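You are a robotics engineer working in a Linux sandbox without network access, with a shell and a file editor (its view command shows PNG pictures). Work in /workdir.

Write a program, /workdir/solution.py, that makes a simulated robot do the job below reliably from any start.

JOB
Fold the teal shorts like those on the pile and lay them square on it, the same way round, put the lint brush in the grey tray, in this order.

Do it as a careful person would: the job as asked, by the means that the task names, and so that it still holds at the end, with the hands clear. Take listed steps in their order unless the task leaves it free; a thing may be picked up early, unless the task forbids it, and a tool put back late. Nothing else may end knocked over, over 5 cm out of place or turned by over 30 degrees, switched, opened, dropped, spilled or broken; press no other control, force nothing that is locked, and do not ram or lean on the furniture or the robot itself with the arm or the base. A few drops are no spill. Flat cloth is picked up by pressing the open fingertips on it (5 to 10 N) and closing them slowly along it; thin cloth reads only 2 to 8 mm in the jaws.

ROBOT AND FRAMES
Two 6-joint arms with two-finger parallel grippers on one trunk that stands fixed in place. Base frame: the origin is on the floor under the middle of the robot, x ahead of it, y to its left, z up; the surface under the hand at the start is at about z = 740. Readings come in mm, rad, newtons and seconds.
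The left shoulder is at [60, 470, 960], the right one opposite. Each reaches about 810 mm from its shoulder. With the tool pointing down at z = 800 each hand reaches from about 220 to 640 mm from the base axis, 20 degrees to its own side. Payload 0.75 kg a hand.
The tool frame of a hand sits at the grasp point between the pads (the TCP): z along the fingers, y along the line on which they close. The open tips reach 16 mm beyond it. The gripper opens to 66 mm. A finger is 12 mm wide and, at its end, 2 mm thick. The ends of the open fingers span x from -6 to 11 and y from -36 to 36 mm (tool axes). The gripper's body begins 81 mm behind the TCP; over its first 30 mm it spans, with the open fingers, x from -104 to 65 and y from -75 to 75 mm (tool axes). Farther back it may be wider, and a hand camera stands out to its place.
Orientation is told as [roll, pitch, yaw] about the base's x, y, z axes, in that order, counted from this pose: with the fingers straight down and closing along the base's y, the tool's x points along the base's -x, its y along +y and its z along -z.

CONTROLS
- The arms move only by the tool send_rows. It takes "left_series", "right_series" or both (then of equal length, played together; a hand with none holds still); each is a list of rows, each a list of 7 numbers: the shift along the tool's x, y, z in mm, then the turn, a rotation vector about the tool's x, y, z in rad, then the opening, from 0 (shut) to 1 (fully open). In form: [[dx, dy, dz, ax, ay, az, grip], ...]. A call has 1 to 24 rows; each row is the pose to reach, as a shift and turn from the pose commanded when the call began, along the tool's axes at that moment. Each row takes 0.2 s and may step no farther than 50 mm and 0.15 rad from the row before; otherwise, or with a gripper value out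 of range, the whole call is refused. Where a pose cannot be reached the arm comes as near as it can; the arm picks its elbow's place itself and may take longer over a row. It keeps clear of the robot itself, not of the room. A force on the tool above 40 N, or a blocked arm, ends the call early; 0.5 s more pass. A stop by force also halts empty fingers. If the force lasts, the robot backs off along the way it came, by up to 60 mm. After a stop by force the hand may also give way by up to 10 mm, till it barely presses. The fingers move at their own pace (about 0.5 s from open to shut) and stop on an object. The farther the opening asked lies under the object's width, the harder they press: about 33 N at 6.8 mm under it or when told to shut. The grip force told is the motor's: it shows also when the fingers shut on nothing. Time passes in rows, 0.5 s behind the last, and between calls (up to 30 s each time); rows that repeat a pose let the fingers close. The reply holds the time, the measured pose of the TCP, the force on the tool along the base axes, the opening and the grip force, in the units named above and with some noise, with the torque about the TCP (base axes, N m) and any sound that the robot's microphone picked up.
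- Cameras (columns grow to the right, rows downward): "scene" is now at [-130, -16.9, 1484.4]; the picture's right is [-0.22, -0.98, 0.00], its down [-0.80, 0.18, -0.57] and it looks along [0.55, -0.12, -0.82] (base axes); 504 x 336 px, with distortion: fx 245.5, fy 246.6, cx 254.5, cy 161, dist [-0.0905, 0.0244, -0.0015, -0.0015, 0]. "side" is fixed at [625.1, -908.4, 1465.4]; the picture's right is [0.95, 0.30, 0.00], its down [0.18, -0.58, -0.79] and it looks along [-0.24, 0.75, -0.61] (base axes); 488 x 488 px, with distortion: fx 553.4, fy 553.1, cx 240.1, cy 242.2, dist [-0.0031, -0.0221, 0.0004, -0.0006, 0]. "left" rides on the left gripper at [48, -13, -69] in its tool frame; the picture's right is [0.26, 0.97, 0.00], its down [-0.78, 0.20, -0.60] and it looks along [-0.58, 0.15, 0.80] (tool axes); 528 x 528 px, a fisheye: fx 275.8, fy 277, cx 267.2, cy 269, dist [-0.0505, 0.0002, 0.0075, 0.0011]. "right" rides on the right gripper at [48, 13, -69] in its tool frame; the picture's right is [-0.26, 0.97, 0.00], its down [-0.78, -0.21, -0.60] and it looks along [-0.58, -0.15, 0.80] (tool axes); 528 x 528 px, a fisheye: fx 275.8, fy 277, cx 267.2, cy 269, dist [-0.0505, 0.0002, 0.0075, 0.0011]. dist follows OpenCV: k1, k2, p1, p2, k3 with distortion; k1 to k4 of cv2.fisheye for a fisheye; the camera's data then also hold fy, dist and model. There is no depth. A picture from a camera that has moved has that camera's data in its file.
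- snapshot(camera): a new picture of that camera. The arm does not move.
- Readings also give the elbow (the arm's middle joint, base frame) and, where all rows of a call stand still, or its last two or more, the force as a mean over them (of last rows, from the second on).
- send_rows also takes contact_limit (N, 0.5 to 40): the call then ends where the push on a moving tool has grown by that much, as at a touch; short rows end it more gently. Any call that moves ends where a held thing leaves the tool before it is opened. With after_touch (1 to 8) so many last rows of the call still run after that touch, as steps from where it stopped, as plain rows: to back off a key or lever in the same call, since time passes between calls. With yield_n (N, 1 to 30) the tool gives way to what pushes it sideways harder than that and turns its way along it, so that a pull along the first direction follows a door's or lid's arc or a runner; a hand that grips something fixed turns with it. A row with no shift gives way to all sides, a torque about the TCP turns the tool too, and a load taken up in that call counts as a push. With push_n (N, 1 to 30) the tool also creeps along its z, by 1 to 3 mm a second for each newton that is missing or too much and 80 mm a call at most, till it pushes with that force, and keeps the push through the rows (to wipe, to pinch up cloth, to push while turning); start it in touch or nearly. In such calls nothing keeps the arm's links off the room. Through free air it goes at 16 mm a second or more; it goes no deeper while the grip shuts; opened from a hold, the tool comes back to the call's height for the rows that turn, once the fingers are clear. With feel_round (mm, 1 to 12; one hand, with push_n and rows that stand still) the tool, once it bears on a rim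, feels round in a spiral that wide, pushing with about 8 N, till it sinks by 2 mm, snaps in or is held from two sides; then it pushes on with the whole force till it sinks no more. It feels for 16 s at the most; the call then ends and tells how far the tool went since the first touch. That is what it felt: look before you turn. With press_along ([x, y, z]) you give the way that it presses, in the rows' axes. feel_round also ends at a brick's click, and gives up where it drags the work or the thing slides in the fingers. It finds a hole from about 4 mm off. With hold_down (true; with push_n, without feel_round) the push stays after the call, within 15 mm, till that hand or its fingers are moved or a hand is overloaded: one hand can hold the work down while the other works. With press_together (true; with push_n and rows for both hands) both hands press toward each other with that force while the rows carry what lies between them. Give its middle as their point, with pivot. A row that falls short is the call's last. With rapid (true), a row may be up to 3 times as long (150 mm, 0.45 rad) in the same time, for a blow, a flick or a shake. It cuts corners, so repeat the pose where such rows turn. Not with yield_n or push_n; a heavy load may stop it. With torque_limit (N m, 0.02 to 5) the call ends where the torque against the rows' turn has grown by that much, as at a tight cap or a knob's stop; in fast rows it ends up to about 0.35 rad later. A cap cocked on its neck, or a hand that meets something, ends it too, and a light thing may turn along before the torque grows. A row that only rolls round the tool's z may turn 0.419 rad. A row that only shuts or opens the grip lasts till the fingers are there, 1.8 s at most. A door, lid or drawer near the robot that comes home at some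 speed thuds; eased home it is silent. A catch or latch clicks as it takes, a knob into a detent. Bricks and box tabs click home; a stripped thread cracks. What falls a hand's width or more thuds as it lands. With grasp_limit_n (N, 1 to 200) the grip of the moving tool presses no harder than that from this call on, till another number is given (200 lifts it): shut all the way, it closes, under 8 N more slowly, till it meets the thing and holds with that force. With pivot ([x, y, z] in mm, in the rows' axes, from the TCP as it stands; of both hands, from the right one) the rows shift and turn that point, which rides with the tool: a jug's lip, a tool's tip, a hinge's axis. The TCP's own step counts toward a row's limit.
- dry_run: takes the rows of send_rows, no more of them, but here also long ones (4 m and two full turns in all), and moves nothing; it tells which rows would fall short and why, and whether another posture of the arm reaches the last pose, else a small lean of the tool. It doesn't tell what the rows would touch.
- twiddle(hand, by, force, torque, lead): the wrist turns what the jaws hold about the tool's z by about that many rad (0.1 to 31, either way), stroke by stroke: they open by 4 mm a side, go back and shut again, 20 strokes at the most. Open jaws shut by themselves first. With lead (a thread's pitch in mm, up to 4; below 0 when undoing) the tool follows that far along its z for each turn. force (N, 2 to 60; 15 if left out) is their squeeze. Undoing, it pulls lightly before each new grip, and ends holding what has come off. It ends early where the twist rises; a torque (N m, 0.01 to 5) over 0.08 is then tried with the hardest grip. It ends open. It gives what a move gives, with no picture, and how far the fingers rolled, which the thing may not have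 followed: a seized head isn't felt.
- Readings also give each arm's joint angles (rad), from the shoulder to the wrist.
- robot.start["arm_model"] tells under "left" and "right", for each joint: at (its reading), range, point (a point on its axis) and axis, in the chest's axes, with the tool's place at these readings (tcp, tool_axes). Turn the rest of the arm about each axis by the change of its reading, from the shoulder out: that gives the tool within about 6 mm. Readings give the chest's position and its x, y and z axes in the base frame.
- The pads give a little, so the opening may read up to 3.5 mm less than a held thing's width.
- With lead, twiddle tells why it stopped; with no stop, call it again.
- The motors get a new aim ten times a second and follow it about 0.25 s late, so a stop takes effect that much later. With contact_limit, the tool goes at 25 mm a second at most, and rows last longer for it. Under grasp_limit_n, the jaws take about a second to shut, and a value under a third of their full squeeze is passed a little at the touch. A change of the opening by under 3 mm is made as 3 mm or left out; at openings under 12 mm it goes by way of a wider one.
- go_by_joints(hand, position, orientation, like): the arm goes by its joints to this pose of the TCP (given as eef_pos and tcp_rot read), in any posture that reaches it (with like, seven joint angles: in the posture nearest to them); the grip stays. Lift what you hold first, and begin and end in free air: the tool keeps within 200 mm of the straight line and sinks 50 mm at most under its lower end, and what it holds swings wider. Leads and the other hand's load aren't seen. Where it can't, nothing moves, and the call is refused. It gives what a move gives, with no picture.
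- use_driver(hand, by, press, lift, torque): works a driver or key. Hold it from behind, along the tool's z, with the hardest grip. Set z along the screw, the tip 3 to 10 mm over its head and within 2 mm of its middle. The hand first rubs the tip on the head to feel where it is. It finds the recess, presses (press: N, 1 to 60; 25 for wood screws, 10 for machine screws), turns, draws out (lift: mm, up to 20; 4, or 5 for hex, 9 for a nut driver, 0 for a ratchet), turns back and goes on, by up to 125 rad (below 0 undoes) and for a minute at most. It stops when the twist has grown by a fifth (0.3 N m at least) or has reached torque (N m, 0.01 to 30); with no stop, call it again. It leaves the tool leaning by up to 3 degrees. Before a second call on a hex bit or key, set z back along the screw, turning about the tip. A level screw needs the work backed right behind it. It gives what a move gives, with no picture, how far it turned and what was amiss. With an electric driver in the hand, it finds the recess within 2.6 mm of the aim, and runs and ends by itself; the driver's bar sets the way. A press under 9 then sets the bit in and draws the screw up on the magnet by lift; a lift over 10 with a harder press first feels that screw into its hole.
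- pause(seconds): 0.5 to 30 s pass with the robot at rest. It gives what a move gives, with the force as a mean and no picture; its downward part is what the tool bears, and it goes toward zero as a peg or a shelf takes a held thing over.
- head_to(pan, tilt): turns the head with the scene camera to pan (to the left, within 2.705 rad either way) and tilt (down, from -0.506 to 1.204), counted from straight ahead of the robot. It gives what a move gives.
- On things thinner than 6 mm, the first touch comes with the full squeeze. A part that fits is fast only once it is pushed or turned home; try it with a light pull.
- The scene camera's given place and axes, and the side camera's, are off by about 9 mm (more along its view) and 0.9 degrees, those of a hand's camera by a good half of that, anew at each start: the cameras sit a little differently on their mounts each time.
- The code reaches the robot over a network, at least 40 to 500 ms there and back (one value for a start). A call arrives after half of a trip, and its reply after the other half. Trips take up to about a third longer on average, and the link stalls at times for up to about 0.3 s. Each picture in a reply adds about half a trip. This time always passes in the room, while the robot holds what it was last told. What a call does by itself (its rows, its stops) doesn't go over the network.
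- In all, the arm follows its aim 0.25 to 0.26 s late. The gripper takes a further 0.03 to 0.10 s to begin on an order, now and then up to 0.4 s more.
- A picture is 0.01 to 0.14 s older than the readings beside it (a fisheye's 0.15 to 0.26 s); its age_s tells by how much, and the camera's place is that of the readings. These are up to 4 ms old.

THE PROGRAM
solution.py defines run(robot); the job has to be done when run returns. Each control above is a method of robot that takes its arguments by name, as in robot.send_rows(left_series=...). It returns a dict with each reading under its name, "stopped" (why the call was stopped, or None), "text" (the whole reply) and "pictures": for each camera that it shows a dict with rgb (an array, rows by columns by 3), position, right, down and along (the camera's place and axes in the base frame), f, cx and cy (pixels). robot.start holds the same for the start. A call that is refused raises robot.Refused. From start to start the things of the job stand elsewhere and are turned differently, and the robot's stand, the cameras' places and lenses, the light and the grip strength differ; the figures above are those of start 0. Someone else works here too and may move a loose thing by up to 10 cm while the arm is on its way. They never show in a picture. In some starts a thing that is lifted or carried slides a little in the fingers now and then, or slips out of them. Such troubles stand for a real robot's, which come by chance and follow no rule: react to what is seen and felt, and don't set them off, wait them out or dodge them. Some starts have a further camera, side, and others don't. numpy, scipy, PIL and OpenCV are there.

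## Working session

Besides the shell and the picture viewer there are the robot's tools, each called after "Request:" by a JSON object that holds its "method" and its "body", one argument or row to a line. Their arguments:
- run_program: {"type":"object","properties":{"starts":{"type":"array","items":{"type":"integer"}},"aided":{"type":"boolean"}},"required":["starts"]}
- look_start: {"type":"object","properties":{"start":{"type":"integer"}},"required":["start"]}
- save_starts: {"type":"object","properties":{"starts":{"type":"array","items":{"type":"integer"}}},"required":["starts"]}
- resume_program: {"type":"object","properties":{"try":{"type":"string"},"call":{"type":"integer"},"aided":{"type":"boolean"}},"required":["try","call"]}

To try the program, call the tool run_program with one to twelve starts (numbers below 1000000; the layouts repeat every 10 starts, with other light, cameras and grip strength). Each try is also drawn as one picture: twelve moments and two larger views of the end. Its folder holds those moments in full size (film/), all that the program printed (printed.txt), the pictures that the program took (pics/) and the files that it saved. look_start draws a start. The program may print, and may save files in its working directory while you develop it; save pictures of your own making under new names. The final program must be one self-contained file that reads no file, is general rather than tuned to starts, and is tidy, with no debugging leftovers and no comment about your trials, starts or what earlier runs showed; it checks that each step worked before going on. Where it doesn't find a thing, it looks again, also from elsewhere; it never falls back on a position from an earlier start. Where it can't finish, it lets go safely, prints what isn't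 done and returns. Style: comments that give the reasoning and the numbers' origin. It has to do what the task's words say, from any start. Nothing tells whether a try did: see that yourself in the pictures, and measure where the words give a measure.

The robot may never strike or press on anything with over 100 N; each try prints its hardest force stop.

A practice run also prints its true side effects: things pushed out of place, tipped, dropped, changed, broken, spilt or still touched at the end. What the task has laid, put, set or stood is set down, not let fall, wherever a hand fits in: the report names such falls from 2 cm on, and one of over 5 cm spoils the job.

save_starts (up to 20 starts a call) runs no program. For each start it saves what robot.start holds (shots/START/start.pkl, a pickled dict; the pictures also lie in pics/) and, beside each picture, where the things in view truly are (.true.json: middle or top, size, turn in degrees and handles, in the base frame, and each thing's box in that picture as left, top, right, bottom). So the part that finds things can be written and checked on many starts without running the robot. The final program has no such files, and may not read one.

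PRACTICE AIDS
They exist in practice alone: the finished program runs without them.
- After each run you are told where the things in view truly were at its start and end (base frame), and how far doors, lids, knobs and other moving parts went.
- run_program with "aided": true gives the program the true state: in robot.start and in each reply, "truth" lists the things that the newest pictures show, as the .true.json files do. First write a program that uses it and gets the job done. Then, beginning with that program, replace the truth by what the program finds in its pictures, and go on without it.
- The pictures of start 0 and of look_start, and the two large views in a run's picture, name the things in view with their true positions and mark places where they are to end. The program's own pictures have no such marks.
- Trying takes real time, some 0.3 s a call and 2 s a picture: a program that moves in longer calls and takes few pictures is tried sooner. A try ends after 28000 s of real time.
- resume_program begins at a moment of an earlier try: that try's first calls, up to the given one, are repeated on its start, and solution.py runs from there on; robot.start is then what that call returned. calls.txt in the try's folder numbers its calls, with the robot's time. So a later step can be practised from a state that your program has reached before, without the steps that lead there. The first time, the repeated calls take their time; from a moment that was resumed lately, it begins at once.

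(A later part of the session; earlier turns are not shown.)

```bash
cd /workdir/dev && cat src/a_base.py src/c_arm.py
```

```text
"""Fold the teal shorts, lay them on their pile, then put the lint brush in the grey tray.

The shorts only keep their shape when two hands carry them, and the left hand cannot reach
the pile where it stands. So the pile is slid towards the middle, takes the shorts, and is
slid back to its place. The brush is within reach of one hand and the tray of the other, so
the brush is set down once between them.

Lengths are in mm and angles in degrees, in the base frame. A hand's place is always that of
the point between its fingertips.
"""
import copy
from collections import namedtuple
from contextlib import suppress

import cv2
import numpy as np
from scipy.ndimage import map_coordinates
from scipy.optimize import least_squares
from scipy.spatial.transform import Rotation

# ---------------------------------------------------------------- the things and the robot

TABLE = 740.0
CLOTH = TABLE + 2.5  # top of one layer

# Half of the open shorts as (distance below the waistband, distance from the middle seam):
# down the side seam, along the hem and up the inside of the leg. Measured in top views.
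SIDE = np.array([(0, 197), (40, 198), (60, 210), (100, 231), (140, 249), (180, 263), (220, 274),
                 (260, 282), (285, 285), (305, 297), (480, 317)], float)
INSEAM = np.array([(480, 37), (330, 21), (305, 16), (294, 8), (288, 0)], float)
LENGTH = SIDE[-1, 0]

# The pairs on the pile are folded left half onto right half, then across with the legs under.
# In the pile's own axes x points to the waistband and y to the middle seam.
PILE_HALF = np.array([139.0, 158.5])
PILE_TOP = TABLE + 32
STACK_TOP = PILE_TOP + 14  # with the shorts on it
PILE_OUTLINE = np.array([(136, 157), (-136, 157), (-136, -124), (63, -147), (63, -58), (95, -35), (136, -35)], float)
LOWER_PAIR = ((-6, 5.5), -3)  # the lower pair's shift and turn against the upper one
CREASE = 280.0  # below the waistband: gives the pile's depth of 278

BRUSH_HALF = np.array([92.5, 23.0])  # its x points along the handle
BRUSH_PAD = -44.5  # middle of the red pad, along x
BRUSH_NECK = 20.0  # the handle, just clear of the head
TRAY_HALF = np.array([120.0, 50.0])
TRAY_RIM = TABLE + 28
TRAY_FLOOR = TABLE + 4

HANDS = ("left", "right")
SHOULDER = {"left": np.array([60.0, 470, 960]), "right": np.array([60.0, -470, 960])}
TIP = 16.0  # the fingertips lie this far beyond the TCP
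WRIST = 216.0  # and this far beyond the wrist's centre (from the arm model)
WRIST_REACH = 585.0  # the wrist gets 606 from the shoulder, but follows badly near that
OPEN = 66.0
THINNEST = 1.2  # cloth reads about 2 mm or more in the jaws, empty ones 0
UP = np.array([0.0, 0, 1])
FINGERS_DOWN = np.diag([-1.0, 1, -1])
# Corners of the gripper's body from the fingertips, in tool axes. The arm will not bring them
# nearer to its own stand than STAND_X.
BODY = np.array([(x, y, -97.0) for x in (-104, 65) for y in (-75, 75)])
STAND_X = 172.0


class GiveUp(Exception):
    """A step has failed."""


class Stopped(GiveUp):
    """A move was cut short: by force, or because something left the fingers."""


# ---------------------------------------------------------------- geometry

def vec(*parts):
    return np.hstack(parts).astype(float)


def length(v):
    return float(np.linalg.norm(v))


def heading(v):
    return float(np.degrees(np.arctan2(v[1], v[0])))


def spin(rotation_vector):
    return Rotation.from_rotvec(np.radians(rotation_vector)).as_matrix()


def wrap(angle, period=360):
    return (angle + period / 2) % period - period / 2


def box(half):
    return np.array([(1, 1), (-1, 1), (-1, -1), (1, -1)]) * half


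class Frame:
    """Where a thing lies on the table and how it is turned."""

    def __init__(self, xy, yaw):
        self.xy, self.yaw = vec(xy), float(yaw)
        c, s = np.cos(np.radians(yaw)), np.sin(np.radians(yaw))
        self.axes = np.array([[c, s], [-s, c]])

    def at(self, local):
        return self.xy + np.asarray(local, float) @ self.axes

    def local(self, xy):
        return (np.asarray(xy, float) - self.xy) @ self.axes.T

    def towards(self, other, part):
        return Frame(self.xy + part * (other.xy - self.xy), self.yaw + part * (other.yaw - self.yaw))

    def gap(self, half, points):
        """How far the nearest of the points is outside a rectangle that lies here."""
        return float((np.abs(self.local(points)) - half).max(axis=-1).min())


def trace(corners, step=8.0, closed=True):
    """Points along an anticlockwise outline, with their outward normals."""
    corners = np.asarray(corners, float)
    ends = np.roll(corners, -1, axis=0) if closed else corners[1:]
    points, normals = [], []
    for a, b in zip(corners, ends):
        count = max(1, int(length(b - a) / step))
        points += [a + (b - a) * (i + 0.5) / count for i in range(count)]
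        normals += [np.array([b[1] - a[1], a[0] - b[0]]) / length(b - a)] * count
    return np.array(points), np.array(normals)


# The shorts' own axes start in the middle of the waistband; the legs run along -x.
LEFT_HALF = np.vstack([SIDE, INSEAM]) * (-1, 1)
RIGHT_HALF = LEFT_HALF[::-1] * (1, -1)
OPEN_OUTLINE = np.vstack([LEFT_HALF, RIGHT_HALF[1:]])
FOLDED_OUTLINE = np.vstack([RIGHT_HALF, (0, 0)])
RIGHT_EDGE = np.vstack([RIGHT_HALF[3:], (0, -60)])  # inseam, hem, side seam and waistband: the half that stays
LEFT_LEG = LEFT_HALF[len(SIDE) - 2:len(SIDE) + 2]


def half_width(below_waistband):
    return float(np.interp(below_waistband, *SIDE.T))


def tool(yaw=0.0, tilt=0.0):
    """Fingers down, closing along y at yaw 0; tilt swings their tips out along the yaw."""
    return spin((0, 0, yaw)) @ spin((0, -tilt, 0)) @ FINGERS_DOWN


def in_reach(hand, tip, axes):
    return length(tip - WRIST * axes[:, 2] - SHOULDER[hand]) < WRIST_REACH


def leaning(hand, tip, axes, least=0):
    """These tool axes, leant away from the shoulder as far as it takes to reach."""
    pivot = np.cross(tip - SHOULDER[hand], UP)
    for angle in range(least, 71):
        leant = spin(pivot / length(pivot) * angle) @ axes
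        if in_reach(hand, tip, leant):
            break
    return leant


def least_tilt(hand, *places):
    """The least tilt that reaches all these (tip, yaw); it leaves both fingertips at one height."""
    for tilt in sorted(range(-45, 46), key=abs):
        if all(in_reach(hand, tip, tool(yaw, tilt)) for tip, yaw in places):
            return tilt
    raise GiveUp(f"a place is out of the {hand} hand's reach")


def level_tips(hand, tip, yaw):
    return tool(yaw, least_tilt(hand, (tip, yaw)))


# ---------------------------------------------------------------- the arms

# How far off each arm may be: six joint zeros, its camera's turn and shift on the mount, and a
# shift of the whole arm. The tool's 2 to 6 degrees stem mostly from the three wrist joints.
ARM_SPREAD = vec(1.2, 1, 1.5, 3, 3, 3.5, [0.5] * 3, [4] * 3, [7] * 3)
HEAD_SPREAD = vec([0.8] * 3, [8] * 3)
HEAD_TILT = 0.9  # rad; shows the whole table
# From where the hands look at the shorts: x, y from their middle seam, z, yaw and lean.
LOOKOUTS = {"left": [(300, 280, 930, 0, 0), (420, 200, 950, -90, 10), (520, 120, 1000, -90, 30),
                     (400, 40, 900, 0, 30), (330, 330, 980, -45, 0)],
            "right": [(330, -330, 930, 60, 0), (430, -300, 950, 90, 10), (560, -330, 1000, 90, 20),
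                      (330, -400, 980, 0, 0), (440, -100, 900, 20, 35)]}


class Reading:
    """One arm's reading, and what its errors make of it."""

    def __init__(self, reply, hand, model):
        self.tcp = vec(reply[hand + "_eef_pos"])
        self.axes = Rotation.from_euler("xyz", reply[hand + "_tcp_rot"]).as_matrix() @ FINGERS_DOWN
        turn, shift = np.eye(3), vec(reply["chest position"])
        self.joint_axes, self.levers = [], []
        for angle, zero, axis, point in zip(reply[hand + "_joint angles"], model["at"], model["axis"], model["point"]):
            if any(axis):  # the list holds one joint that this arm does not have
                axis, point = turn @ axis, turn @ point + shift
                self.joint_axes.append(axis)
                self.levers.append(np.cross(axis, self.tcp - point))
                step = spin(axis * np.degrees(angle - zero))
                turn, shift = step @ turn, step @ (shift - point) + point

    def true(self, errors):
        """The turn from the read to the true tool axes, and the true TCP."""
        return spin(errors[:6] @ self.joint_axes), self.tcp + np.radians(errors[:6]) @ self.levers + errors[12:]

    def true_view(self, view, errors):
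        turn, tcp = self.true(errors)
        return view.moved(turn @ spin(self.axes @ errors[6:9]),
                          tcp + turn @ (view.position - self.tcp + self.axes @ errors[9:12]))


def true_head_view(view, errors):
    return view.moved(spin(errors[:3]), view.position + errors[3:])


# Where a hand is to go and how wide it is to open (mm); what is left out stays as it is.
Goal = namedtuple("Goal", "tip axes opening", defaults=(None, None, None))


class Rig:
    """The robot, addressed in true places: its readings, put right by the errors found."""

    def __init__(self, robot):
        self.robot = robot
        self.reply = robot.start
        self.errors = {hand: np.zeros(len(ARM_SPREAD)) for hand in HANDS}
        self.head_errors = np.zeros(len(HEAD_SPREAD))
        self.opening = dict.fromkeys(HANDS, OPEN)

    def reading(self, hand):
        return Reading(self.reply, hand, self.robot.start["arm_model"][hand])

    def now(self, hand):
        reading = self.reading(hand)
        turn, tcp = reading.true(self.errors[hand])
        axes = turn @ reading.axes
        return Goal(tcp + TIP * axes[:, 2], axes, self.opening[hand])

    def tip(self, hand):
        return self.now(hand).tip

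    def width(self, hand):
        return self.reply[hand + "_width"]

    def squeeze(self, hand):
        return self.reply[hand + "_finger_force"]

    def picture(self, camera):
        if camera in HANDS:  # these pictures are up to 0.26 s old, so the arm must have come to rest
            self.reply = self.robot.pause(seconds=0.5)
        return View(self.robot.snapshot(camera=camera)["pictures"][camera])

    def look(self, camera="scene"):
        view = self.picture(camera)
        if camera in HANDS:
            return self.reading(camera).true_view(view, self.errors[camera])
        return true_head_view(view, self.head_errors)

    def go(self, goals, pace=45, least_rows=1, push=None):
        """Move the hands together through their goals, in straight lines at `pace` mm a row.

        The rows hold the way from where the hand is read to be, and the arm adds them to its
        last command. So each call also makes up for the sag and friction that the last one left.
        """
        goals = {hand: path if isinstance(path, list) else [path] for hand, path in goals.items()}
        paths = {hand: [self.now(hand)] for hand in goals}
        for stage in zip(*goals.values()):
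            legs = {hand: (path[-1], Goal(*(old if new is None else new for old, new in zip(path[-1], goal))))
                    for (hand, path), goal in zip(paths.items(), stage)}
            turns = {hand: Rotation.from_matrix(a.axes.T @ b.axes).as_rotvec() for hand, (a, b) in legs.items()}
            # 0.14 rad a row is just under the limit of 0.15.
            count = int(np.ceil(max(least_rows, *(length(b.tip - a.tip) / pace for a, b in legs.values()),
                                    *(length(turn) / 0.14 for turn in turns.values()))))
            for hand, (a, b) in legs.items():
                paths[hand] += [Goal(a.tip + part * (b.tip - a.tip), a.axes @ spin(np.degrees(part * turns[hand])),
                                     a.opening + part * (b.opening - a.opening))
                                for part in np.arange(1, count + 1) / count]
        for first in range(0, len(next(iter(paths.values()))) - 1, 24):
            self.send({hand: path[first:first + 25] for hand, path in paths.items()}, push)

    def send(self, paths, push):
        arguments = {}
        for hand, (start, *path) in paths.items():
            # The errors turn the tool, but hardly the way that it moves: shifts use the read axes.
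            read_axes = self.reading(hand).true(self.errors[hand])[0].T @ start.axes
            arguments[hand + "_series"] = [
                vec((goal.tip - start.tip - TIP * (goal.axes - start.axes)[:, 2]) @ read_axes,
                    Rotation.from_matrix(start.axes.T @ goal.axes).as_rotvec(),
                    np.clip(goal.opening / OPEN, 0, 1)).tolist() for goal in path]
            self.opening[hand] = path[-1].opening
            if push:
                arguments.update(push_n=push, press_along=(-UP @ read_axes).tolist())
        try:
            self.reply = self.robot.send_rows(**arguments)
        except self.robot.Refused as refusal:
            raise GiveUp(f"a move was refused: {refusal}") from refusal
        if self.reply["stopped"]:
            raise Stopped(self.reply["stopped"])

    def settle(self, goals, within=2.5, **options):
        """Go, and go again while the soft joints leave a hand short of its goal."""
        for _ in range(3):
            self.go(goals, least_rows=2, **options)
            if all(length(self.tip(hand) - goal.tip) < within for hand, goal in goals.items()):
                break

    def shift(self, hands, by, **options):
        self.go({hand: Goal(self.tip(hand) + by) for hand in hands}, **options)

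    def park(self, hands=HANDS):
        """Up and out to the side, clear of everything and out of the head's view of the table."""
        self.go({hand: [Goal(vec(self.tip(hand)[:2], max(self.tip(hand)[2], TABLE + 130))),
                        Goal(vec(290, SHOULDER[hand][1] * 1.25, 1010), FINGERS_DOWN, OPEN)] for hand in hands})

    def hover(self, goals, height):
        self.go({hand: goal._replace(tip=goal.tip + height * UP) for hand, goal in goals.items()})

    def press(self, goals, force):
        """Set the open fingertips on a surface from just above it and press them on."""
        self.hover(goals, 16)
        self.settle({hand: goal._replace(tip=goal.tip + 9 * UP) for hand, goal in goals.items()})
        self.go({hand: Goal(vec(self.tip(hand)[:2], goal.tip[2] - 2)) for hand, goal in goals.items()}, least_rows=3)
        for _ in range(5):  # the push builds up slowly: wait till the tips sink no more
            before = {hand: self.tip(hand)[2] for hand in goals}
            self.go(dict.fromkeys(goals, Goal()), least_rows=4, push=force)
            if all(abs(self.tip(hand)[2] - before[hand]) < 1 and before[hand] < goal.tip[2] + 10
                   for hand, goal in goals.items()):
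                break

    def shut(self, hands):
        """Fingers that rub on something can stall at a weak grip; shutting anew brings the full one."""
        self.go(dict.fromkeys(hands, Goal(opening=0)))
        for _ in range(3):
            weak = [hand for hand in hands if self.squeeze(hand) < 15]  # a full grip reads 20 N or more
            if not weak:
                break
            for opening in (3.3, 0):
                with suppress(Stopped):  # easing the grip can be reported as losing hold
                    self.go(dict.fromkeys(weak, Goal(opening=opening)))

    def holds_cloth(self, hand):
        return self.width(hand) >= THINNEST


def search(rig, what, find):
    """Look for a thing; if it is not seen, look again with the hands away and the head turned."""
    found = find(rig.look())
    if found is None:
        rig.park([hand for hand in HANDS if rig.opening[hand] > 0] or HANDS)
        for pan in (0.3, -0.3, 0):
            rig.reply = rig.robot.head_to(pan=pan, tilt=HEAD_TILT)
            found = found or find(rig.look())
    if found is None:
        raise GiveUp(f"cannot see {what}")
    return found


def calibrate(rig):
    """Find the errors of both arms and of the head, and with them the shorts' place.

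    The flat shorts have a known outline, so they serve as the target: all cameras must agree
    on it. The hands look from the kinds of posture in which they will work.
    """
    rig.reply = rig.robot.head_to(pan=0, tilt=HEAD_TILT)
    rig.park()
    shorts = search(rig, "the shorts", lambda view: find_shorts(view, OPEN_OUTLINE))
    head, shots = rig.picture("scene"), []
    for stands in zip(*LOOKOUTS.values()):
        goals = {}
        for hand, (x, y, z, yaw, lean) in zip(HANDS, stands):
            tip = vec(x, shorts.xy[1] + y, z)
            goals[hand] = Goal(tip, leaning(hand, tip, tool(yaw), lean))
        rig.go(goals)
        shots += [(hand, rig.picture(hand), rig.reading(hand)) for hand in HANDS]
    points, normals = trace(OPEN_OUTLINE)

    def unpack(numbers):
        place, head_errors, *arm_errors = np.split(numbers, [3, 9, 9 + len(ARM_SPREAD)])
        return Frame(place[:2], place[2]), head_errors, dict(zip(HANDS, arm_errors))

    def model(numbers):
        frame, head_errors, errors = unpack(numbers)
        views = [true_head_view(head, head_errors)]
        views += [reading.true_view(view, errors[hand]) for hand, view, reading in shots]
        outline = placed(frame, points, normals, CLOTH)
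        return [(view, *outline) for view in views]

    spread = vec(30, 30, 3, HEAD_SPREAD, ARM_SPREAD, ARM_SPREAD)
    # 6 degrees of error are 30 pixels; the search narrows as the fit improves.
    numbers, on_edge = fit_edges(model, vec(shorts.xy, shorts.yaw, 0 * spread[3:]), spread, (36, 24, 12, 6, 3))
    if np.median([found.mean() for found in on_edge]) < 0.2:
        raise GiveUp("the cameras do not agree on the shorts' outline")
    shorts, rig.head_errors, rig.errors = unpack(numbers)
    return shorts
```

```bash
cd /workdir/dev && cat src/d_job.py
```

```text
# ---------------------------------------------------------------- folding

HEM_GRIP = 460.0  # below the waistband: where the left hand takes the side seam
SIDE_GRIP = 265.0  # and where the right hand does
HEM_HELD = half_width(HEM_GRIP) - 20  # closing, the inner finger drags its cloth to the edge
LEFT_REACH = 750.0  # from the shoulder, near table height, with the fingers leant by 50 degrees
TURNED_UP = np.array([88.0, 98.0])  # where a taut fold lies when the second hand takes hold (measured)
FOLD_BULGE = -12.0  # a fold uses up cloth, so a true one shows this far right of the middle seam


def on_cloth(shorts, below_waistband, left_of_seam, height=CLOTH):
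    return vec(shorts.at((-below_waistband, left_of_seam)), height)


def pinch(rig, goals, thickness=THINNEST):
    """Pinch up flat cloth with these hands. True if they all hold some.

    A grip that reads less than `thickness` is taken anew, but only once: each pinch bunches the cloth.
    """
    rig.hover(goals, 60)
    for least in (thickness, THINNEST, THINNEST):
        rig.press(goals, 6)
        rig.shut(goals)
        with suppress(Stopped):  # the widths tell which hand is empty
            rig.shift(goals, 28 * UP, least_rows=3)
        goals = {hand: goal for hand, goal in goals.items() if rig.width(hand) < least}
        if not goals:
            return True
        rig.go({hand: Goal(opening=goal.opening) for hand, goal in goals.items()})
    return False


def reaching_over(tip, least=30):
    """The left hand's pose across the robot's front, as near to `tip` as it gets."""
    out = tip[:2] - SHOULDER["left"][:2]
    x, y = SHOULDER["left"][:2] + out * min(1, LEFT_REACH / length(out))
    tip = vec(x, y, max(tip[2], TABLE + 0.85 * (310 - x)))  # close to the stand the arm only passes higher up
    return Goal(tip, leaning("left", tip, FINGERS_DOWN, least))


def refit(view, shorts):
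    return fit_part(view, find_shorts(view, OPEN_OUTLINE, 0.3) or shorts, RIGHT_EDGE, (10, 5, 3, 2))


def take_hem_corner(rig, shorts, tray):
    """The left hand pinches its corner. Returns the shorts' place."""
    grip = half_width(HEM_GRIP) - 5  # with the outer finger just off the cloth, no strip turns over
    leg = shorts
    for _ in range(5):
        # That finger needs 20 mm of room from the tray. Else the shorts are first slid away from
        # it, and away from the robot too, since the next step brings them nearer.
        lacking = 20 - tray.gap(TRAY_HALF, on_cloth(leg, HEM_GRIP, grip + 21)[:2])
        if lacking > 2:
            drag(rig, "right", shorts, Frame(shorts.at((1.5 * lacking, -lacking)), shorts.yaw), (-70, -140), CLOTH, 30)
        else:
            # Tilted inwards, the gripper's body keeps off the stand.
            held = pinch(rig, {"left": Goal(on_cloth(leg, HEM_GRIP, grip), tool(leg.yaw, -12), 42)})
            before, shorts = shorts, refit(rig.look(), shorts)
            if held and length(shorts.xy - before.xy) < 55:  # pinching draws them by up to 45 mm; more is someone's doing
                return shorts
            let_go(rig)
        view = rig.look()
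        shorts = refit(view, shorts)
        leg = fit_part(view, shorts, LEFT_LEG, (10, 5, 3, 2))  # it lags when the rest is moved
    raise GiveUp("the left hand gets no hold of the hem")


def pull_within_reach(rig, shorts):
    """Pull the shorts to the left till the left hand can bring its corner to the other one."""
    for _ in range(3):
        # The corner falls outwards by itself for the last 20 mm. The shorts follow by 3/4 of a pull.
        short = length(on_cloth(shorts, HEM_GRIP, -HEM_HELD)[:2] - SHOULDER["left"][:2]) - LEFT_REACH - 20
        if short < 8:
            break
        rig.go({"left": Goal(vec(rig.tip("left")[:2], TABLE + 70))}, pace=20)
        rig.shift(["left"], vec(8, 1.3 * short + 5, 0), pace=15)
        shorts = refit(rig.look(), shorts)
    return shorts


def turn_up(rig, shorts):
    """Carry the corner over the middle seam. Returns the shorts' place and that of the lifted edge."""
    rig.go({"left": [reaching_over(on_cloth(shorts, HEM_GRIP - 15, HEM_HELD - 40, TABLE + 55), 0),
                     reaching_over(on_cloth(shorts, HEM_GRIP - 25, 100, TABLE + 75), 0),
                     reaching_over(on_cloth(shorts, HEM_GRIP - 10, -70, TABLE + 100))]}, pace=25)
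    for step in range(3):
        view = rig.look()
        shorts = fit_part(view, shorts, RIGHT_EDGE, (8, 4, 2))
        offsets = fit_fold(view, shorts, TURNED_UP)
        lag = vec(0, 0) if offsets is None else offsets - TURNED_UP
        if step == 2 or lag[0] < 6:
            break
        # The side seam is slack, so it sags and the waistband lags: draw it taut. By the lengths
        # in the cloth, each mm along the seam brings the fold 1.3 mm on at the waistband.
        rig.shift(["left"], vec(vec(-min(lag[0] / 1.3, 20), 0) @ shorts.axes, 0), least_rows=2)
    # The shorts are narrower at the second grip, and the edge lags by twice what the fold does.
    return shorts, -55 + HEM_HELD - half_width(SIDE_GRIP) + np.clip(2 * lag.mean(), -20, 40)


def take_side_seam(rig, shorts, edge):
    """The right hand comes in from the side, one finger under the lifted edge and one over it."""
    deepest = on_cloth(shorts, SIDE_GRIP, edge + 30, TABLE + 36)
    for direction in range(80, 0, -2):
        axes = spin((0, 0, direction)) @ spin((0, -50, 0)) @ tool(-90)
        axes = axes if axes[0, 0] < 0 else axes @ spin((0, 0, 180))  # the camera on the far side
        if in_reach("right", deepest, axes):
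            break
    # The lower fingertip passes 9 mm over the lower layer, which it must not rake along.
    height = CLOTH + 9 + OPEN / 2 * abs(axes[2, 1])

    def beyond_edge(depth, higher=0):
        return Goal(on_cloth(shorts, SIDE_GRIP, edge + depth, height + higher), axes, OPEN)

    for depth in (30, 30, 45):
        rig.go({"right": [beyond_edge(-110, 80), beyond_edge(-80, 15)]})
        rig.settle({"right": beyond_edge(-60)}, within=4)
        for along in (-15, depth):
            rig.go({"right": beyond_edge(along)}, pace=20)
        rig.go({"right": Goal(rig.tip("right") + (0, -5, 5), opening=0)}, least_rows=4)
        rig.shut(["right"])
        if rig.holds_cloth("right"):
            return
        # The edge may have sagged onto the lower layer: back out, and lift it higher.
        rig.go({"right": [Goal(opening=OPEN), beyond_edge(-60, 5)]}, pace=20)
        rig.shift(["left"], 20 * UP, pace=15)
    raise GiveUp("the right hand gets no hold of the side seam")


def check_hold(rig):
    if not all(rig.holds_cloth(hand) for hand in HANDS):
        raise GiveUp("the shorts slipped out of the fingers")


def fold_lengthwise(rig, shorts, tray):
    """Left half onto right half.

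    Only the left hand reaches the left side, and only the right hand the right end of the
    waistband. So the left one turns the half up by its hem corner, and the right one takes
    the side seam in the air.
    """
    shorts = pull_within_reach(rig, take_hem_corner(rig, shorts, tray))
    shorts, edge = turn_up(rig, shorts)
    take_side_seam(rig, shorts, edge)

    def carry(hem_short, side_short, hem_height, side_height):
        """Bring each grip to so many mm short of its place on the lower half."""
        side = 25 - half_width(SIDE_GRIP)  # the fingers hold about 25 mm from the edge
        goals = {"left": reaching_over(on_cloth(shorts, HEM_GRIP, hem_short - HEM_HELD, TABLE + hem_height)),
                 "right": Goal(on_cloth(shorts, SIDE_GRIP, side_short + side, TABLE + side_height))}
        rig.go(goals, pace=20)
        if length(rig.tip("right") - goals["right"].tip) > 12:  # where one arm falls short, both stop
            rig.go({"right": goals["right"]}, pace=20)
        check_hold(rig)

    carry(140, 140, 100, 90)
    carry(55, 55, 80, 70)
    carry(20, 30, 45, 46)  # lower, the right gripper's body would meet the pile
    for step in range(3):
        # The upper layer mirrors the lower one in the fold, so its edge is short by twice the
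        # fold's offset. Cloth can be pulled but not pushed: make up a little less than that.
        offsets = fit_fold(rig.look(), shorts)
        pull = 10 * (step == 0) if offsets is None else np.clip(1.5 * (offsets.min() - FOLD_BULGE), 0, 30)
        if step and pull < 5:
            break
        short = shorts.local(rig.tip("right")[:2])[1] + half_width(SIDE_GRIP) - 25 - pull
        carry(0, short, 35, 44)
    rig.go({"left": Goal(opening=36), "right": Goal(opening=16)})
    rig.go({"left": [Goal(rig.tip("left") + by) for by in ((0, -10, 25), (0, 20, 90))],
            "right": [Goal(rig.tip("right") + by) for by in ((0, -35, 20), (0, -60, 80))]}, pace=15)
    rig.park()


# ---------------------------------------------------------------- bringing shorts and pile together

GRIPS = (-24.0, -256.0)  # left of the middle seam: where the two hands hold the crease
INWARD = {"left": -90, "right": 90}  # the hands' yaw there: they close across the crease
HANG = CREASE - 30  # the cloth that hangs below the fingertips; the rest is between the fingers


def plan_meeting(pile, shorts, brush, tray):
    """The nearest place for the pile that both hands reach, and a place for the shorts beside it."""
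    pile_edge, tray_edge = trace(box(PILE_HALF))[0], trace(box(TRAY_HALF))[0]
    brush_edge = brush.at(trace(box(BRUSH_HALF))[0])
    shorts_edge = trace(FOLDED_OUTLINE)[0]
    brush_room = min(20, pile.gap(PILE_HALF, brush_edge) - 2)
    # The shorts go left as far as the tray and the right hand's reach allow.
    beside = shorts
    for y in np.arange(shorts.xy[1], 300, 5):
        if tray.gap(TRAY_HALF, Frame((shorts.xy[0], y), 0).at(shorts_edge)) < 18:
            break
        beside = Frame((shorts.xy[0], y), 0)
    places = [Frame((x, y), yaw) for x in range(420, 660, 10) for y in range(-400, -80, 10) for yaw in range(-10, 31, 5)]
    for place in sorted(places, key=lambda p: length(p.xy - pile.xy) + 4 * abs(p.yaw - pile.yaw)):
        far, near = place.at([(PILE_HALF[0] + 15, PILE_HALF[1] + GRIPS[0]), (-PILE_HALF[0], PILE_HALF[1] + GRIPS[0])])
        # 715 mm is the left hand's reach at the height from which the shorts hang free.
        if (length(far - SHOULDER["left"][:2]) < 715 and near[0] > STAND_X + 95
                and place.gap(PILE_HALF, beside.at(shorts_edge)) > 25
                and all(pile.towards(place, part).gap(PILE_HALF, brush_edge) > brush_room
                        for part in np.linspace(0.2, 1, 5))):
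            while place.gap(PILE_HALF, beside.at(shorts_edge - (0, 5))) > 45 and beside.xy[1] > shorts.xy[1]:
                beside = Frame(beside.xy - (0, 5), 0)
            return place, beside
    return None


def drag(rig, hand, thing, target, spot, height, yaw):
    """Slide a flat thing by pressing on a spot of it; the two fingertips also turn it."""
    start, end, turn = vec(thing.at(spot), height), vec(target.at(spot), height), target.yaw - thing.yaw
    tilt = least_tilt(hand, (start, yaw), (end, yaw + turn))
    goal = {hand: Goal(start, tool(yaw, tilt), OPEN)}
    rig.hover(goal, 70)
    rig.press(goal, 5)
    end[2] = rig.tip(hand)[2]
    rig.settle({hand: Goal(end, tool(yaw + turn, tilt))}, within=4, pace=10, push=5)
    rig.park([hand])


def slide_shorts(rig, shorts, target):
    # Pulled at its left edge and level with its centre of mass, the piece stays flat and straight.
    if length(target.xy - shorts.xy) > 10:
        drag(rig, "left", shorts, target, (-255, -45), CLOTH + 3, -90)


def slide_pile(rig, pile, target):
    """Slide the bare pile to within 15 mm and 8 degrees of the target."""
    for _ in range(4):
        way = target.xy - pile.xy
        if length(way) < 15 and abs(target.yaw - pile.yaw) < 8:
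            break
        # Pulled ahead of its middle it follows like a cart; a small shift is made at the middle.
        spot = pile.local(pile.xy + way * min(0.5, 50 / max(length(way), 1)))
        drag(rig, "right", pile, target, spot, PILE_TOP, heading((pile.xy + target.xy) / 2 - SHOULDER["right"][:2]))
        pile = search(rig, "the pile", lambda view: find_pile(view, target.xy))
    return pile


def push_pile(rig, pile, target, contact, inward):
    """Push the pile with both fingertips, at a point of its side, along a rigid motion."""
    def goal(frame, back, height):
        tip = vec(frame.at(contact - back * inward), height)
        yaw = frame.yaw + heading(inward)
        # The tips lead by 15 degrees, so that the fingers keep off the cloth higher up.
        flip = abs(wrap(yaw - heading(tip - SHOULDER["right"]))) > 90
        return Goal(tip, leaning("right", tip, tool(yaw + 180, -15) if flip else tool(yaw, 15)), OPEN)

    low = TABLE + 12  # the hand sinks by up to 8 mm on the way, and would jam on the table
    rig.go({"right": [goal(pile, 35, PILE_TOP + 100), goal(pile, 35, low + 30)]})
    rig.settle({"right": goal(pile, 30, low)}, within=4, pace=15)
    rig.go({"right": [goal(pile, 0, low), goal(target, 0, low)]}, pace=12)
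    rig.go({"right": [goal(target, 35, low + 10), goal(target, 45, PILE_TOP + 100)]}, pace=25)


def return_pile(rig, pile, home):
    """Push the pile back to its place. Pressed on from above, the shorts would slip on it."""
    for _ in range(7):
        way = pile.local(home.xy)
        inward = max(np.array([(0, -1), (1, 0), (0, 1)]), key=lambda side: way @ side)  # the sides in reach
        if way @ inward < 17:
            break
        # In stages of 170 mm, and within 27 degrees of straight ahead, lest the fingertips slip.
        part, across = min(1, 170 / (way @ inward)), np.array([-inward[1], inward[0]])
        line = inward + across * np.clip((way @ across) / (way @ inward), -0.5, 0.5)
        step, turn = line * part * (way @ inward), part * (home.yaw - pile.yaw)
        # A push e beside the middle turns a slab by e / r^2 per mm; r is about 115 mm here.
        beside = np.clip(-115 ** 2 * np.radians(turn) / length(step), -30, 30)
        target = Frame(pile.at(step), pile.yaw - np.degrees(beside * length(step) / 115 ** 2))
        contact = beside * across - line * (abs(PILE_HALF @ inward) + 10)
        # If the brush lies where the fingers come down, it is taken halfway to the tray now.
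        brush, lane = find_brush(rig.look()), Frame(pile.at(contact - 20 * inward), pile.yaw + heading(inward))
        if brush and lane.gap((20, OPEN / 2), brush.at(trace(box(BRUSH_HALF))[0])) < 20:
            move_brush(rig, "right", brush, HANDOVER, TABLE)
            continue
        with suppress(Stopped):  # the next look shows how far it got
            push_pile(rig, pile, target, contact, inward)
        rig.park(["right"])
        pile = search(rig, "the pile", lambda view: find_pile(view, (pile.xy + target.xy) / 2, STACK_TOP))
    return pile


def take_crease(rig):
    """Both hands pinch the folded shorts on the line of the second fold. Returns what was seen of them."""
    shorts, offsets = search(rig, "the folded shorts", find_folded_shorts)
    # One layer stands out by twice the fold's error; the right hand must be inside of both.
    single = max(0.0, 2 * (offsets[1] - FOLD_BULGE) - 8)
    goals = {}
    for hand, across in zip(HANDS, (GRIPS[0] + offsets[1], GRIPS[1] + single)):
        spot = on_cloth(shorts, CREASE, across, CLOTH + 3)
        goals[hand] = Goal(spot, level_tips(hand, spot, shorts.yaw + INWARD[hand]), OPEN - 2)
    # Jaws opened wide gather both layers: these mostly read 6 mm or more, the upper one alone under 5.
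    if not pinch(rig, goals, 5.5):
        raise GiveUp("the fingers get no hold of the folded shorts")
    return shorts, offsets


def lay_on_pile(rig, pile):
    """Lift the shorts at the crease, so that they fold as they hang, and lay them out on the pile."""
    shorts, offsets = take_crease(rig)
    extra = max(0.0, offsets.max())  # the piece is this much wider than those on the pile
    held = {hand: shorts.local(rig.tip(hand)[:2])[1] for hand in HANDS}
    crease = Frame(shorts.at((-CREASE, 0)), shorts.yaw)

    def carry(stages, pace):
        """Each stage: the frame of the crease at the middle seam, its height and both hands' lean."""
        goals = {hand: [] for hand in HANDS}
        for frame, height, leans in stages:
            for hand, lean in zip(HANDS, leans):
                tip = vec(frame.at((0, held[hand])), height)
                goals[hand].append(Goal(tip, leaning(hand, tip, tool(frame.yaw + INWARD[hand]), lean)))
        rig.go(goals, pace=pace)
        check_hold(rig)

    def over(back):
        return Frame(pile.at((PILE_HALF[0] - back, PILE_HALF[1] + 10 - extra / 2)), pile.yaw)

    free = PILE_TOP + HANG + 30
    carry([(crease, TABLE + 160, (10, 10)), (crease.towards(over(-15), 0.1), free, (25, 25))], 25)
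    carry([(crease.towards(over(-15), 0.55), free + 5, (35, 25)), (over(-15), free - 5, (45, 25))], 20)
    # The waistband touches down just beyond the far edge. Coming back and down at 45 degrees lays
    # the cloth without slack, with the legs under it, and the last pull draws it into place.
    carry([(over(back), PILE_TOP + height, (40, 20)) for back, height in ((-15, HANG + 10), (15, HANG - 10), (115, 160))], 15)
    carry([(over(back), PILE_TOP + height, (35, 10)) for back, height in ((195, 80), (245, 30))], 15)
    for _ in range(2):
        carry([(over(HANG + 8), PILE_TOP + 16, (35, 10))], 15)
    rig.go(dict.fromkeys(HANDS, Goal(opening=36)))
    rig.shift(HANDS, vec(vec(-25, 0) @ pile.axes, 70), pace=20)


# ---------------------------------------------------------------- the brush

HANDOVER = Frame((340, 0), 180)  # both hands reach this with their fingers straight down
ASIDE = Frame((290, -540), -90)  # in front of the right arm, out of the pile's way


def brush_goals(hand, places):
    """Hand poses for the brush at each (place, floor), all with the same grip on its handle."""
    tips = [vec(place.at((BRUSH_NECK, 0)), floor + 5) for place, floor in places]
    yaws = places[0][0].yaw + np.array([wrap(place.yaw - places[0][0].yaw) for place, _ in places])
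    # Of the two ways to hold it, the one that twists the wrist less from the line of the arm.
    lines = np.array([heading(tip - SHOULDER[hand]) for tip in tips])
    yaws += min(range(-360, 361, 180), key=lambda flip: np.abs(yaws + flip - lines).max())
    leans = [(roll, tilt) for roll in range(-20, 21, 2) for tilt in range(-40, 41, 2)]
    for roll, tilt in sorted(leans, key=lambda lean: 2 * abs(lean[0]) + abs(lean[1])):
        axes = [tool(yaw, tilt) @ spin((roll, 0, 0)) for yaw in yaws]
        if all(in_reach(hand, tip + 45 * UP, a) and (tip + BODY @ a.T)[:, 0].min() > STAND_X for tip, a in zip(tips, axes)):
            return [Goal(tip, a, 50) for tip, a in zip(tips, axes)]
    return None


def lies_in(tray, brush):
    return bool(np.all(np.abs(tray.local(brush.at(box(BRUSH_HALF)))) < TRAY_HALF + 3))


def take_brush(rig, hand, brush, target, floor):
    """Grip the handle. Returns the hand's poses for taking and putting, or None if it has no hold."""
    for _ in range(4):  # the brush may be moved while the hand is on its way: look again from close by
        goals = brush_goals(hand, [(brush, TABLE), (target, floor)])
        if goals is None:
            raise GiveUp("the brush is out of reach")
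        rig.hover({hand: goals[0]}, 130)
        rig.hover({hand: goals[0]}, 80)
        seen = find_brush(rig.look(hand))
        if seen is None:
            return None
        moved, brush = length(seen.xy - brush.xy) > 20, seen
        if moved:
            continue
        take, put = brush_goals(hand, [(brush, TABLE), (target, floor)]) or goals
        rig.settle({hand: take._replace(tip=take.tip + 30 * UP)})
        if brush_lies_at(rig.look(hand), brush):
            rig.settle({hand: take}, pace=10)
            rig.shut([hand])
            return (take, put) if holds_brush(rig, hand) else None
    return None


def holds_brush(rig, hand):
    return 10 < rig.width(hand) < 26  # the handle is 18 mm wide


def set_down(rig, hand, put, height):
    """Carry the brush over its place and lower it. False if it lands on something on the way."""
    over = Goal(vec(put.tip[:2], height), put.axes)
    rig.go({hand: over}, pace=20)
    rig.settle({hand: over})
    rig.go({hand: Goal(put.tip)}, pace=10)
    # Friction alone leaves the hand 5 mm short, with a few newtons.
    if rig.tip(hand)[2] > put.tip[2] + 6 and rig.reply[hand + "_contact_force"][2] > 15:
        rig.go({hand: over}, pace=20)
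        return False
    rig.settle({hand: Goal(put.tip)}, within=3)
    return True


def carry_brush(rig, hand, brush, target, floor):
    poses = take_brush(rig, hand, brush, target, floor)
    if poses:
        take, put = poses
        # If the brush tips in the fingers, its head hangs up to 40 mm lower; it must still clear the rim.
        height = take.tip[2] + (50 if floor == TABLE else 75)
        rig.settle({hand: Goal(vec(take.tip[:2], height))}, within=6, pace=20)
        if not set_down(rig, hand, put, height):
            set_down(rig, hand, take, height)
    rig.go({hand: Goal(opening=36)}, least_rows=2)
    rig.shift([hand], 60 * UP, pace=20)


def move_brush(rig, hand, brush, target, floor):
    """One attempt; the caller looks at what came of it."""
    try:
        carry_brush(rig, hand, brush, target, floor)
    except Stopped:
        let_go(rig)
    rig.park([hand])


def put_brush_in_tray(rig, tray):
    """Go by where the brush lies now, till it lies in the tray; that also mends a slip."""
    for _ in range(8):
        brush = search(rig, "the brush", find_brush)
        tray = search(rig, "the tray", lambda view: find_tray(view, tray.xy))
        if lies_in(tray, brush):
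            return
        hand = "left" if tray.xy[1] > 0 else "right"
        target, floor = Frame(tray.xy, brush.yaw + wrap(tray.yaw - brush.yaw, 180)), TRAY_FLOOR
        if length(brush.xy - SHOULDER[hand][:2]) > 620:
            hand = "right" if hand == "left" else "left"
            target, floor = HANDOVER, TABLE
        move_brush(rig, hand, brush, target, floor)
    raise GiveUp("the brush does not come to lie in the tray")


# ---------------------------------------------------------------- the job

def let_go(rig):
    """Lower whatever is still held till it is near the table, open and withdraw."""
    for hand in HANDS:
        if rig.opening[hand] == 0 and rig.holds_cloth(hand) and rig.tip(hand)[2] > STACK_TOP:
            with suppress(GiveUp):
                rig.go({hand: Goal(vec(rig.tip(hand)[:2], STACK_TOP))}, pace=15)
    with suppress(GiveUp):
        rig.go({hand: Goal(opening=max(50, rig.opening[hand])) for hand in HANDS})
    with suppress(GiveUp):
        rig.park()


def make_room(rig, pile, shorts, tray):
    """Plan where the pile and the shorts meet; the brush is moved aside only if it must be."""
    for _ in range(4):
        brush = search(rig, "the brush", find_brush)
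        plan = plan_meeting(pile, shorts, brush, tray)
        if plan:
            return plan
        move_brush(rig, "right", brush, ASIDE, TABLE)
    raise GiveUp("there is no room to bring the pile within reach of both hands")


def stack(rig, tray):
    """Bring the pile and the once folded shorts together, lay them on it and put it back."""
    shorts, offsets = search(rig, "the folded shorts", find_folded_shorts)
    if np.abs(offsets - FOLD_BULGE).max() > 35:
        raise GiveUp("the first fold is not on the middle seam")
    home = search(rig, "the pile", lambda view: find_pile(view, shorts.at((-100, -500))))
    meeting, beside = make_room(rig, home, shorts, search(rig, "the tray", lambda view: find_tray(view, tray.xy)))
    slide_shorts(rig, shorts, beside)
    try:
        lay_on_pile(rig, slide_pile(rig, home, meeting))
    finally:  # the pile goes back even if it has not got the shorts
        let_go(rig)
        pile = return_pile(rig, search(rig, "the pile", lambda view: find_pile(view, meeting.xy, STACK_TOP)), home)
    if length(pile.xy - home.xy) > 40 or abs(pile.yaw - home.yaw) > 25:
        print("Not done: the pile is not back in its place.")
    if sticks_out(rig.look(), pile, box(PILE_HALF), STACK_TOP + 10, 15):
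        print("Not done: the shorts do not lie square on the pile.")


def run(robot):
    rig = Rig(robot)
    not_done = ["the shorts are not folded on the pile", "the brush is not in the tray"]
    try:
        shorts = calibrate(rig)
        rig.park()
        tray = search(rig, "the tray", find_tray)
        fold_lengthwise(rig, shorts, tray)
        stack(rig, tray)
        not_done.pop(0)
        put_brush_in_tray(rig, tray)
    except GiveUp as trouble:
        let_go(rig)
        print(f"Not done: {' and '.join(not_done)} ({trouble}).")
```

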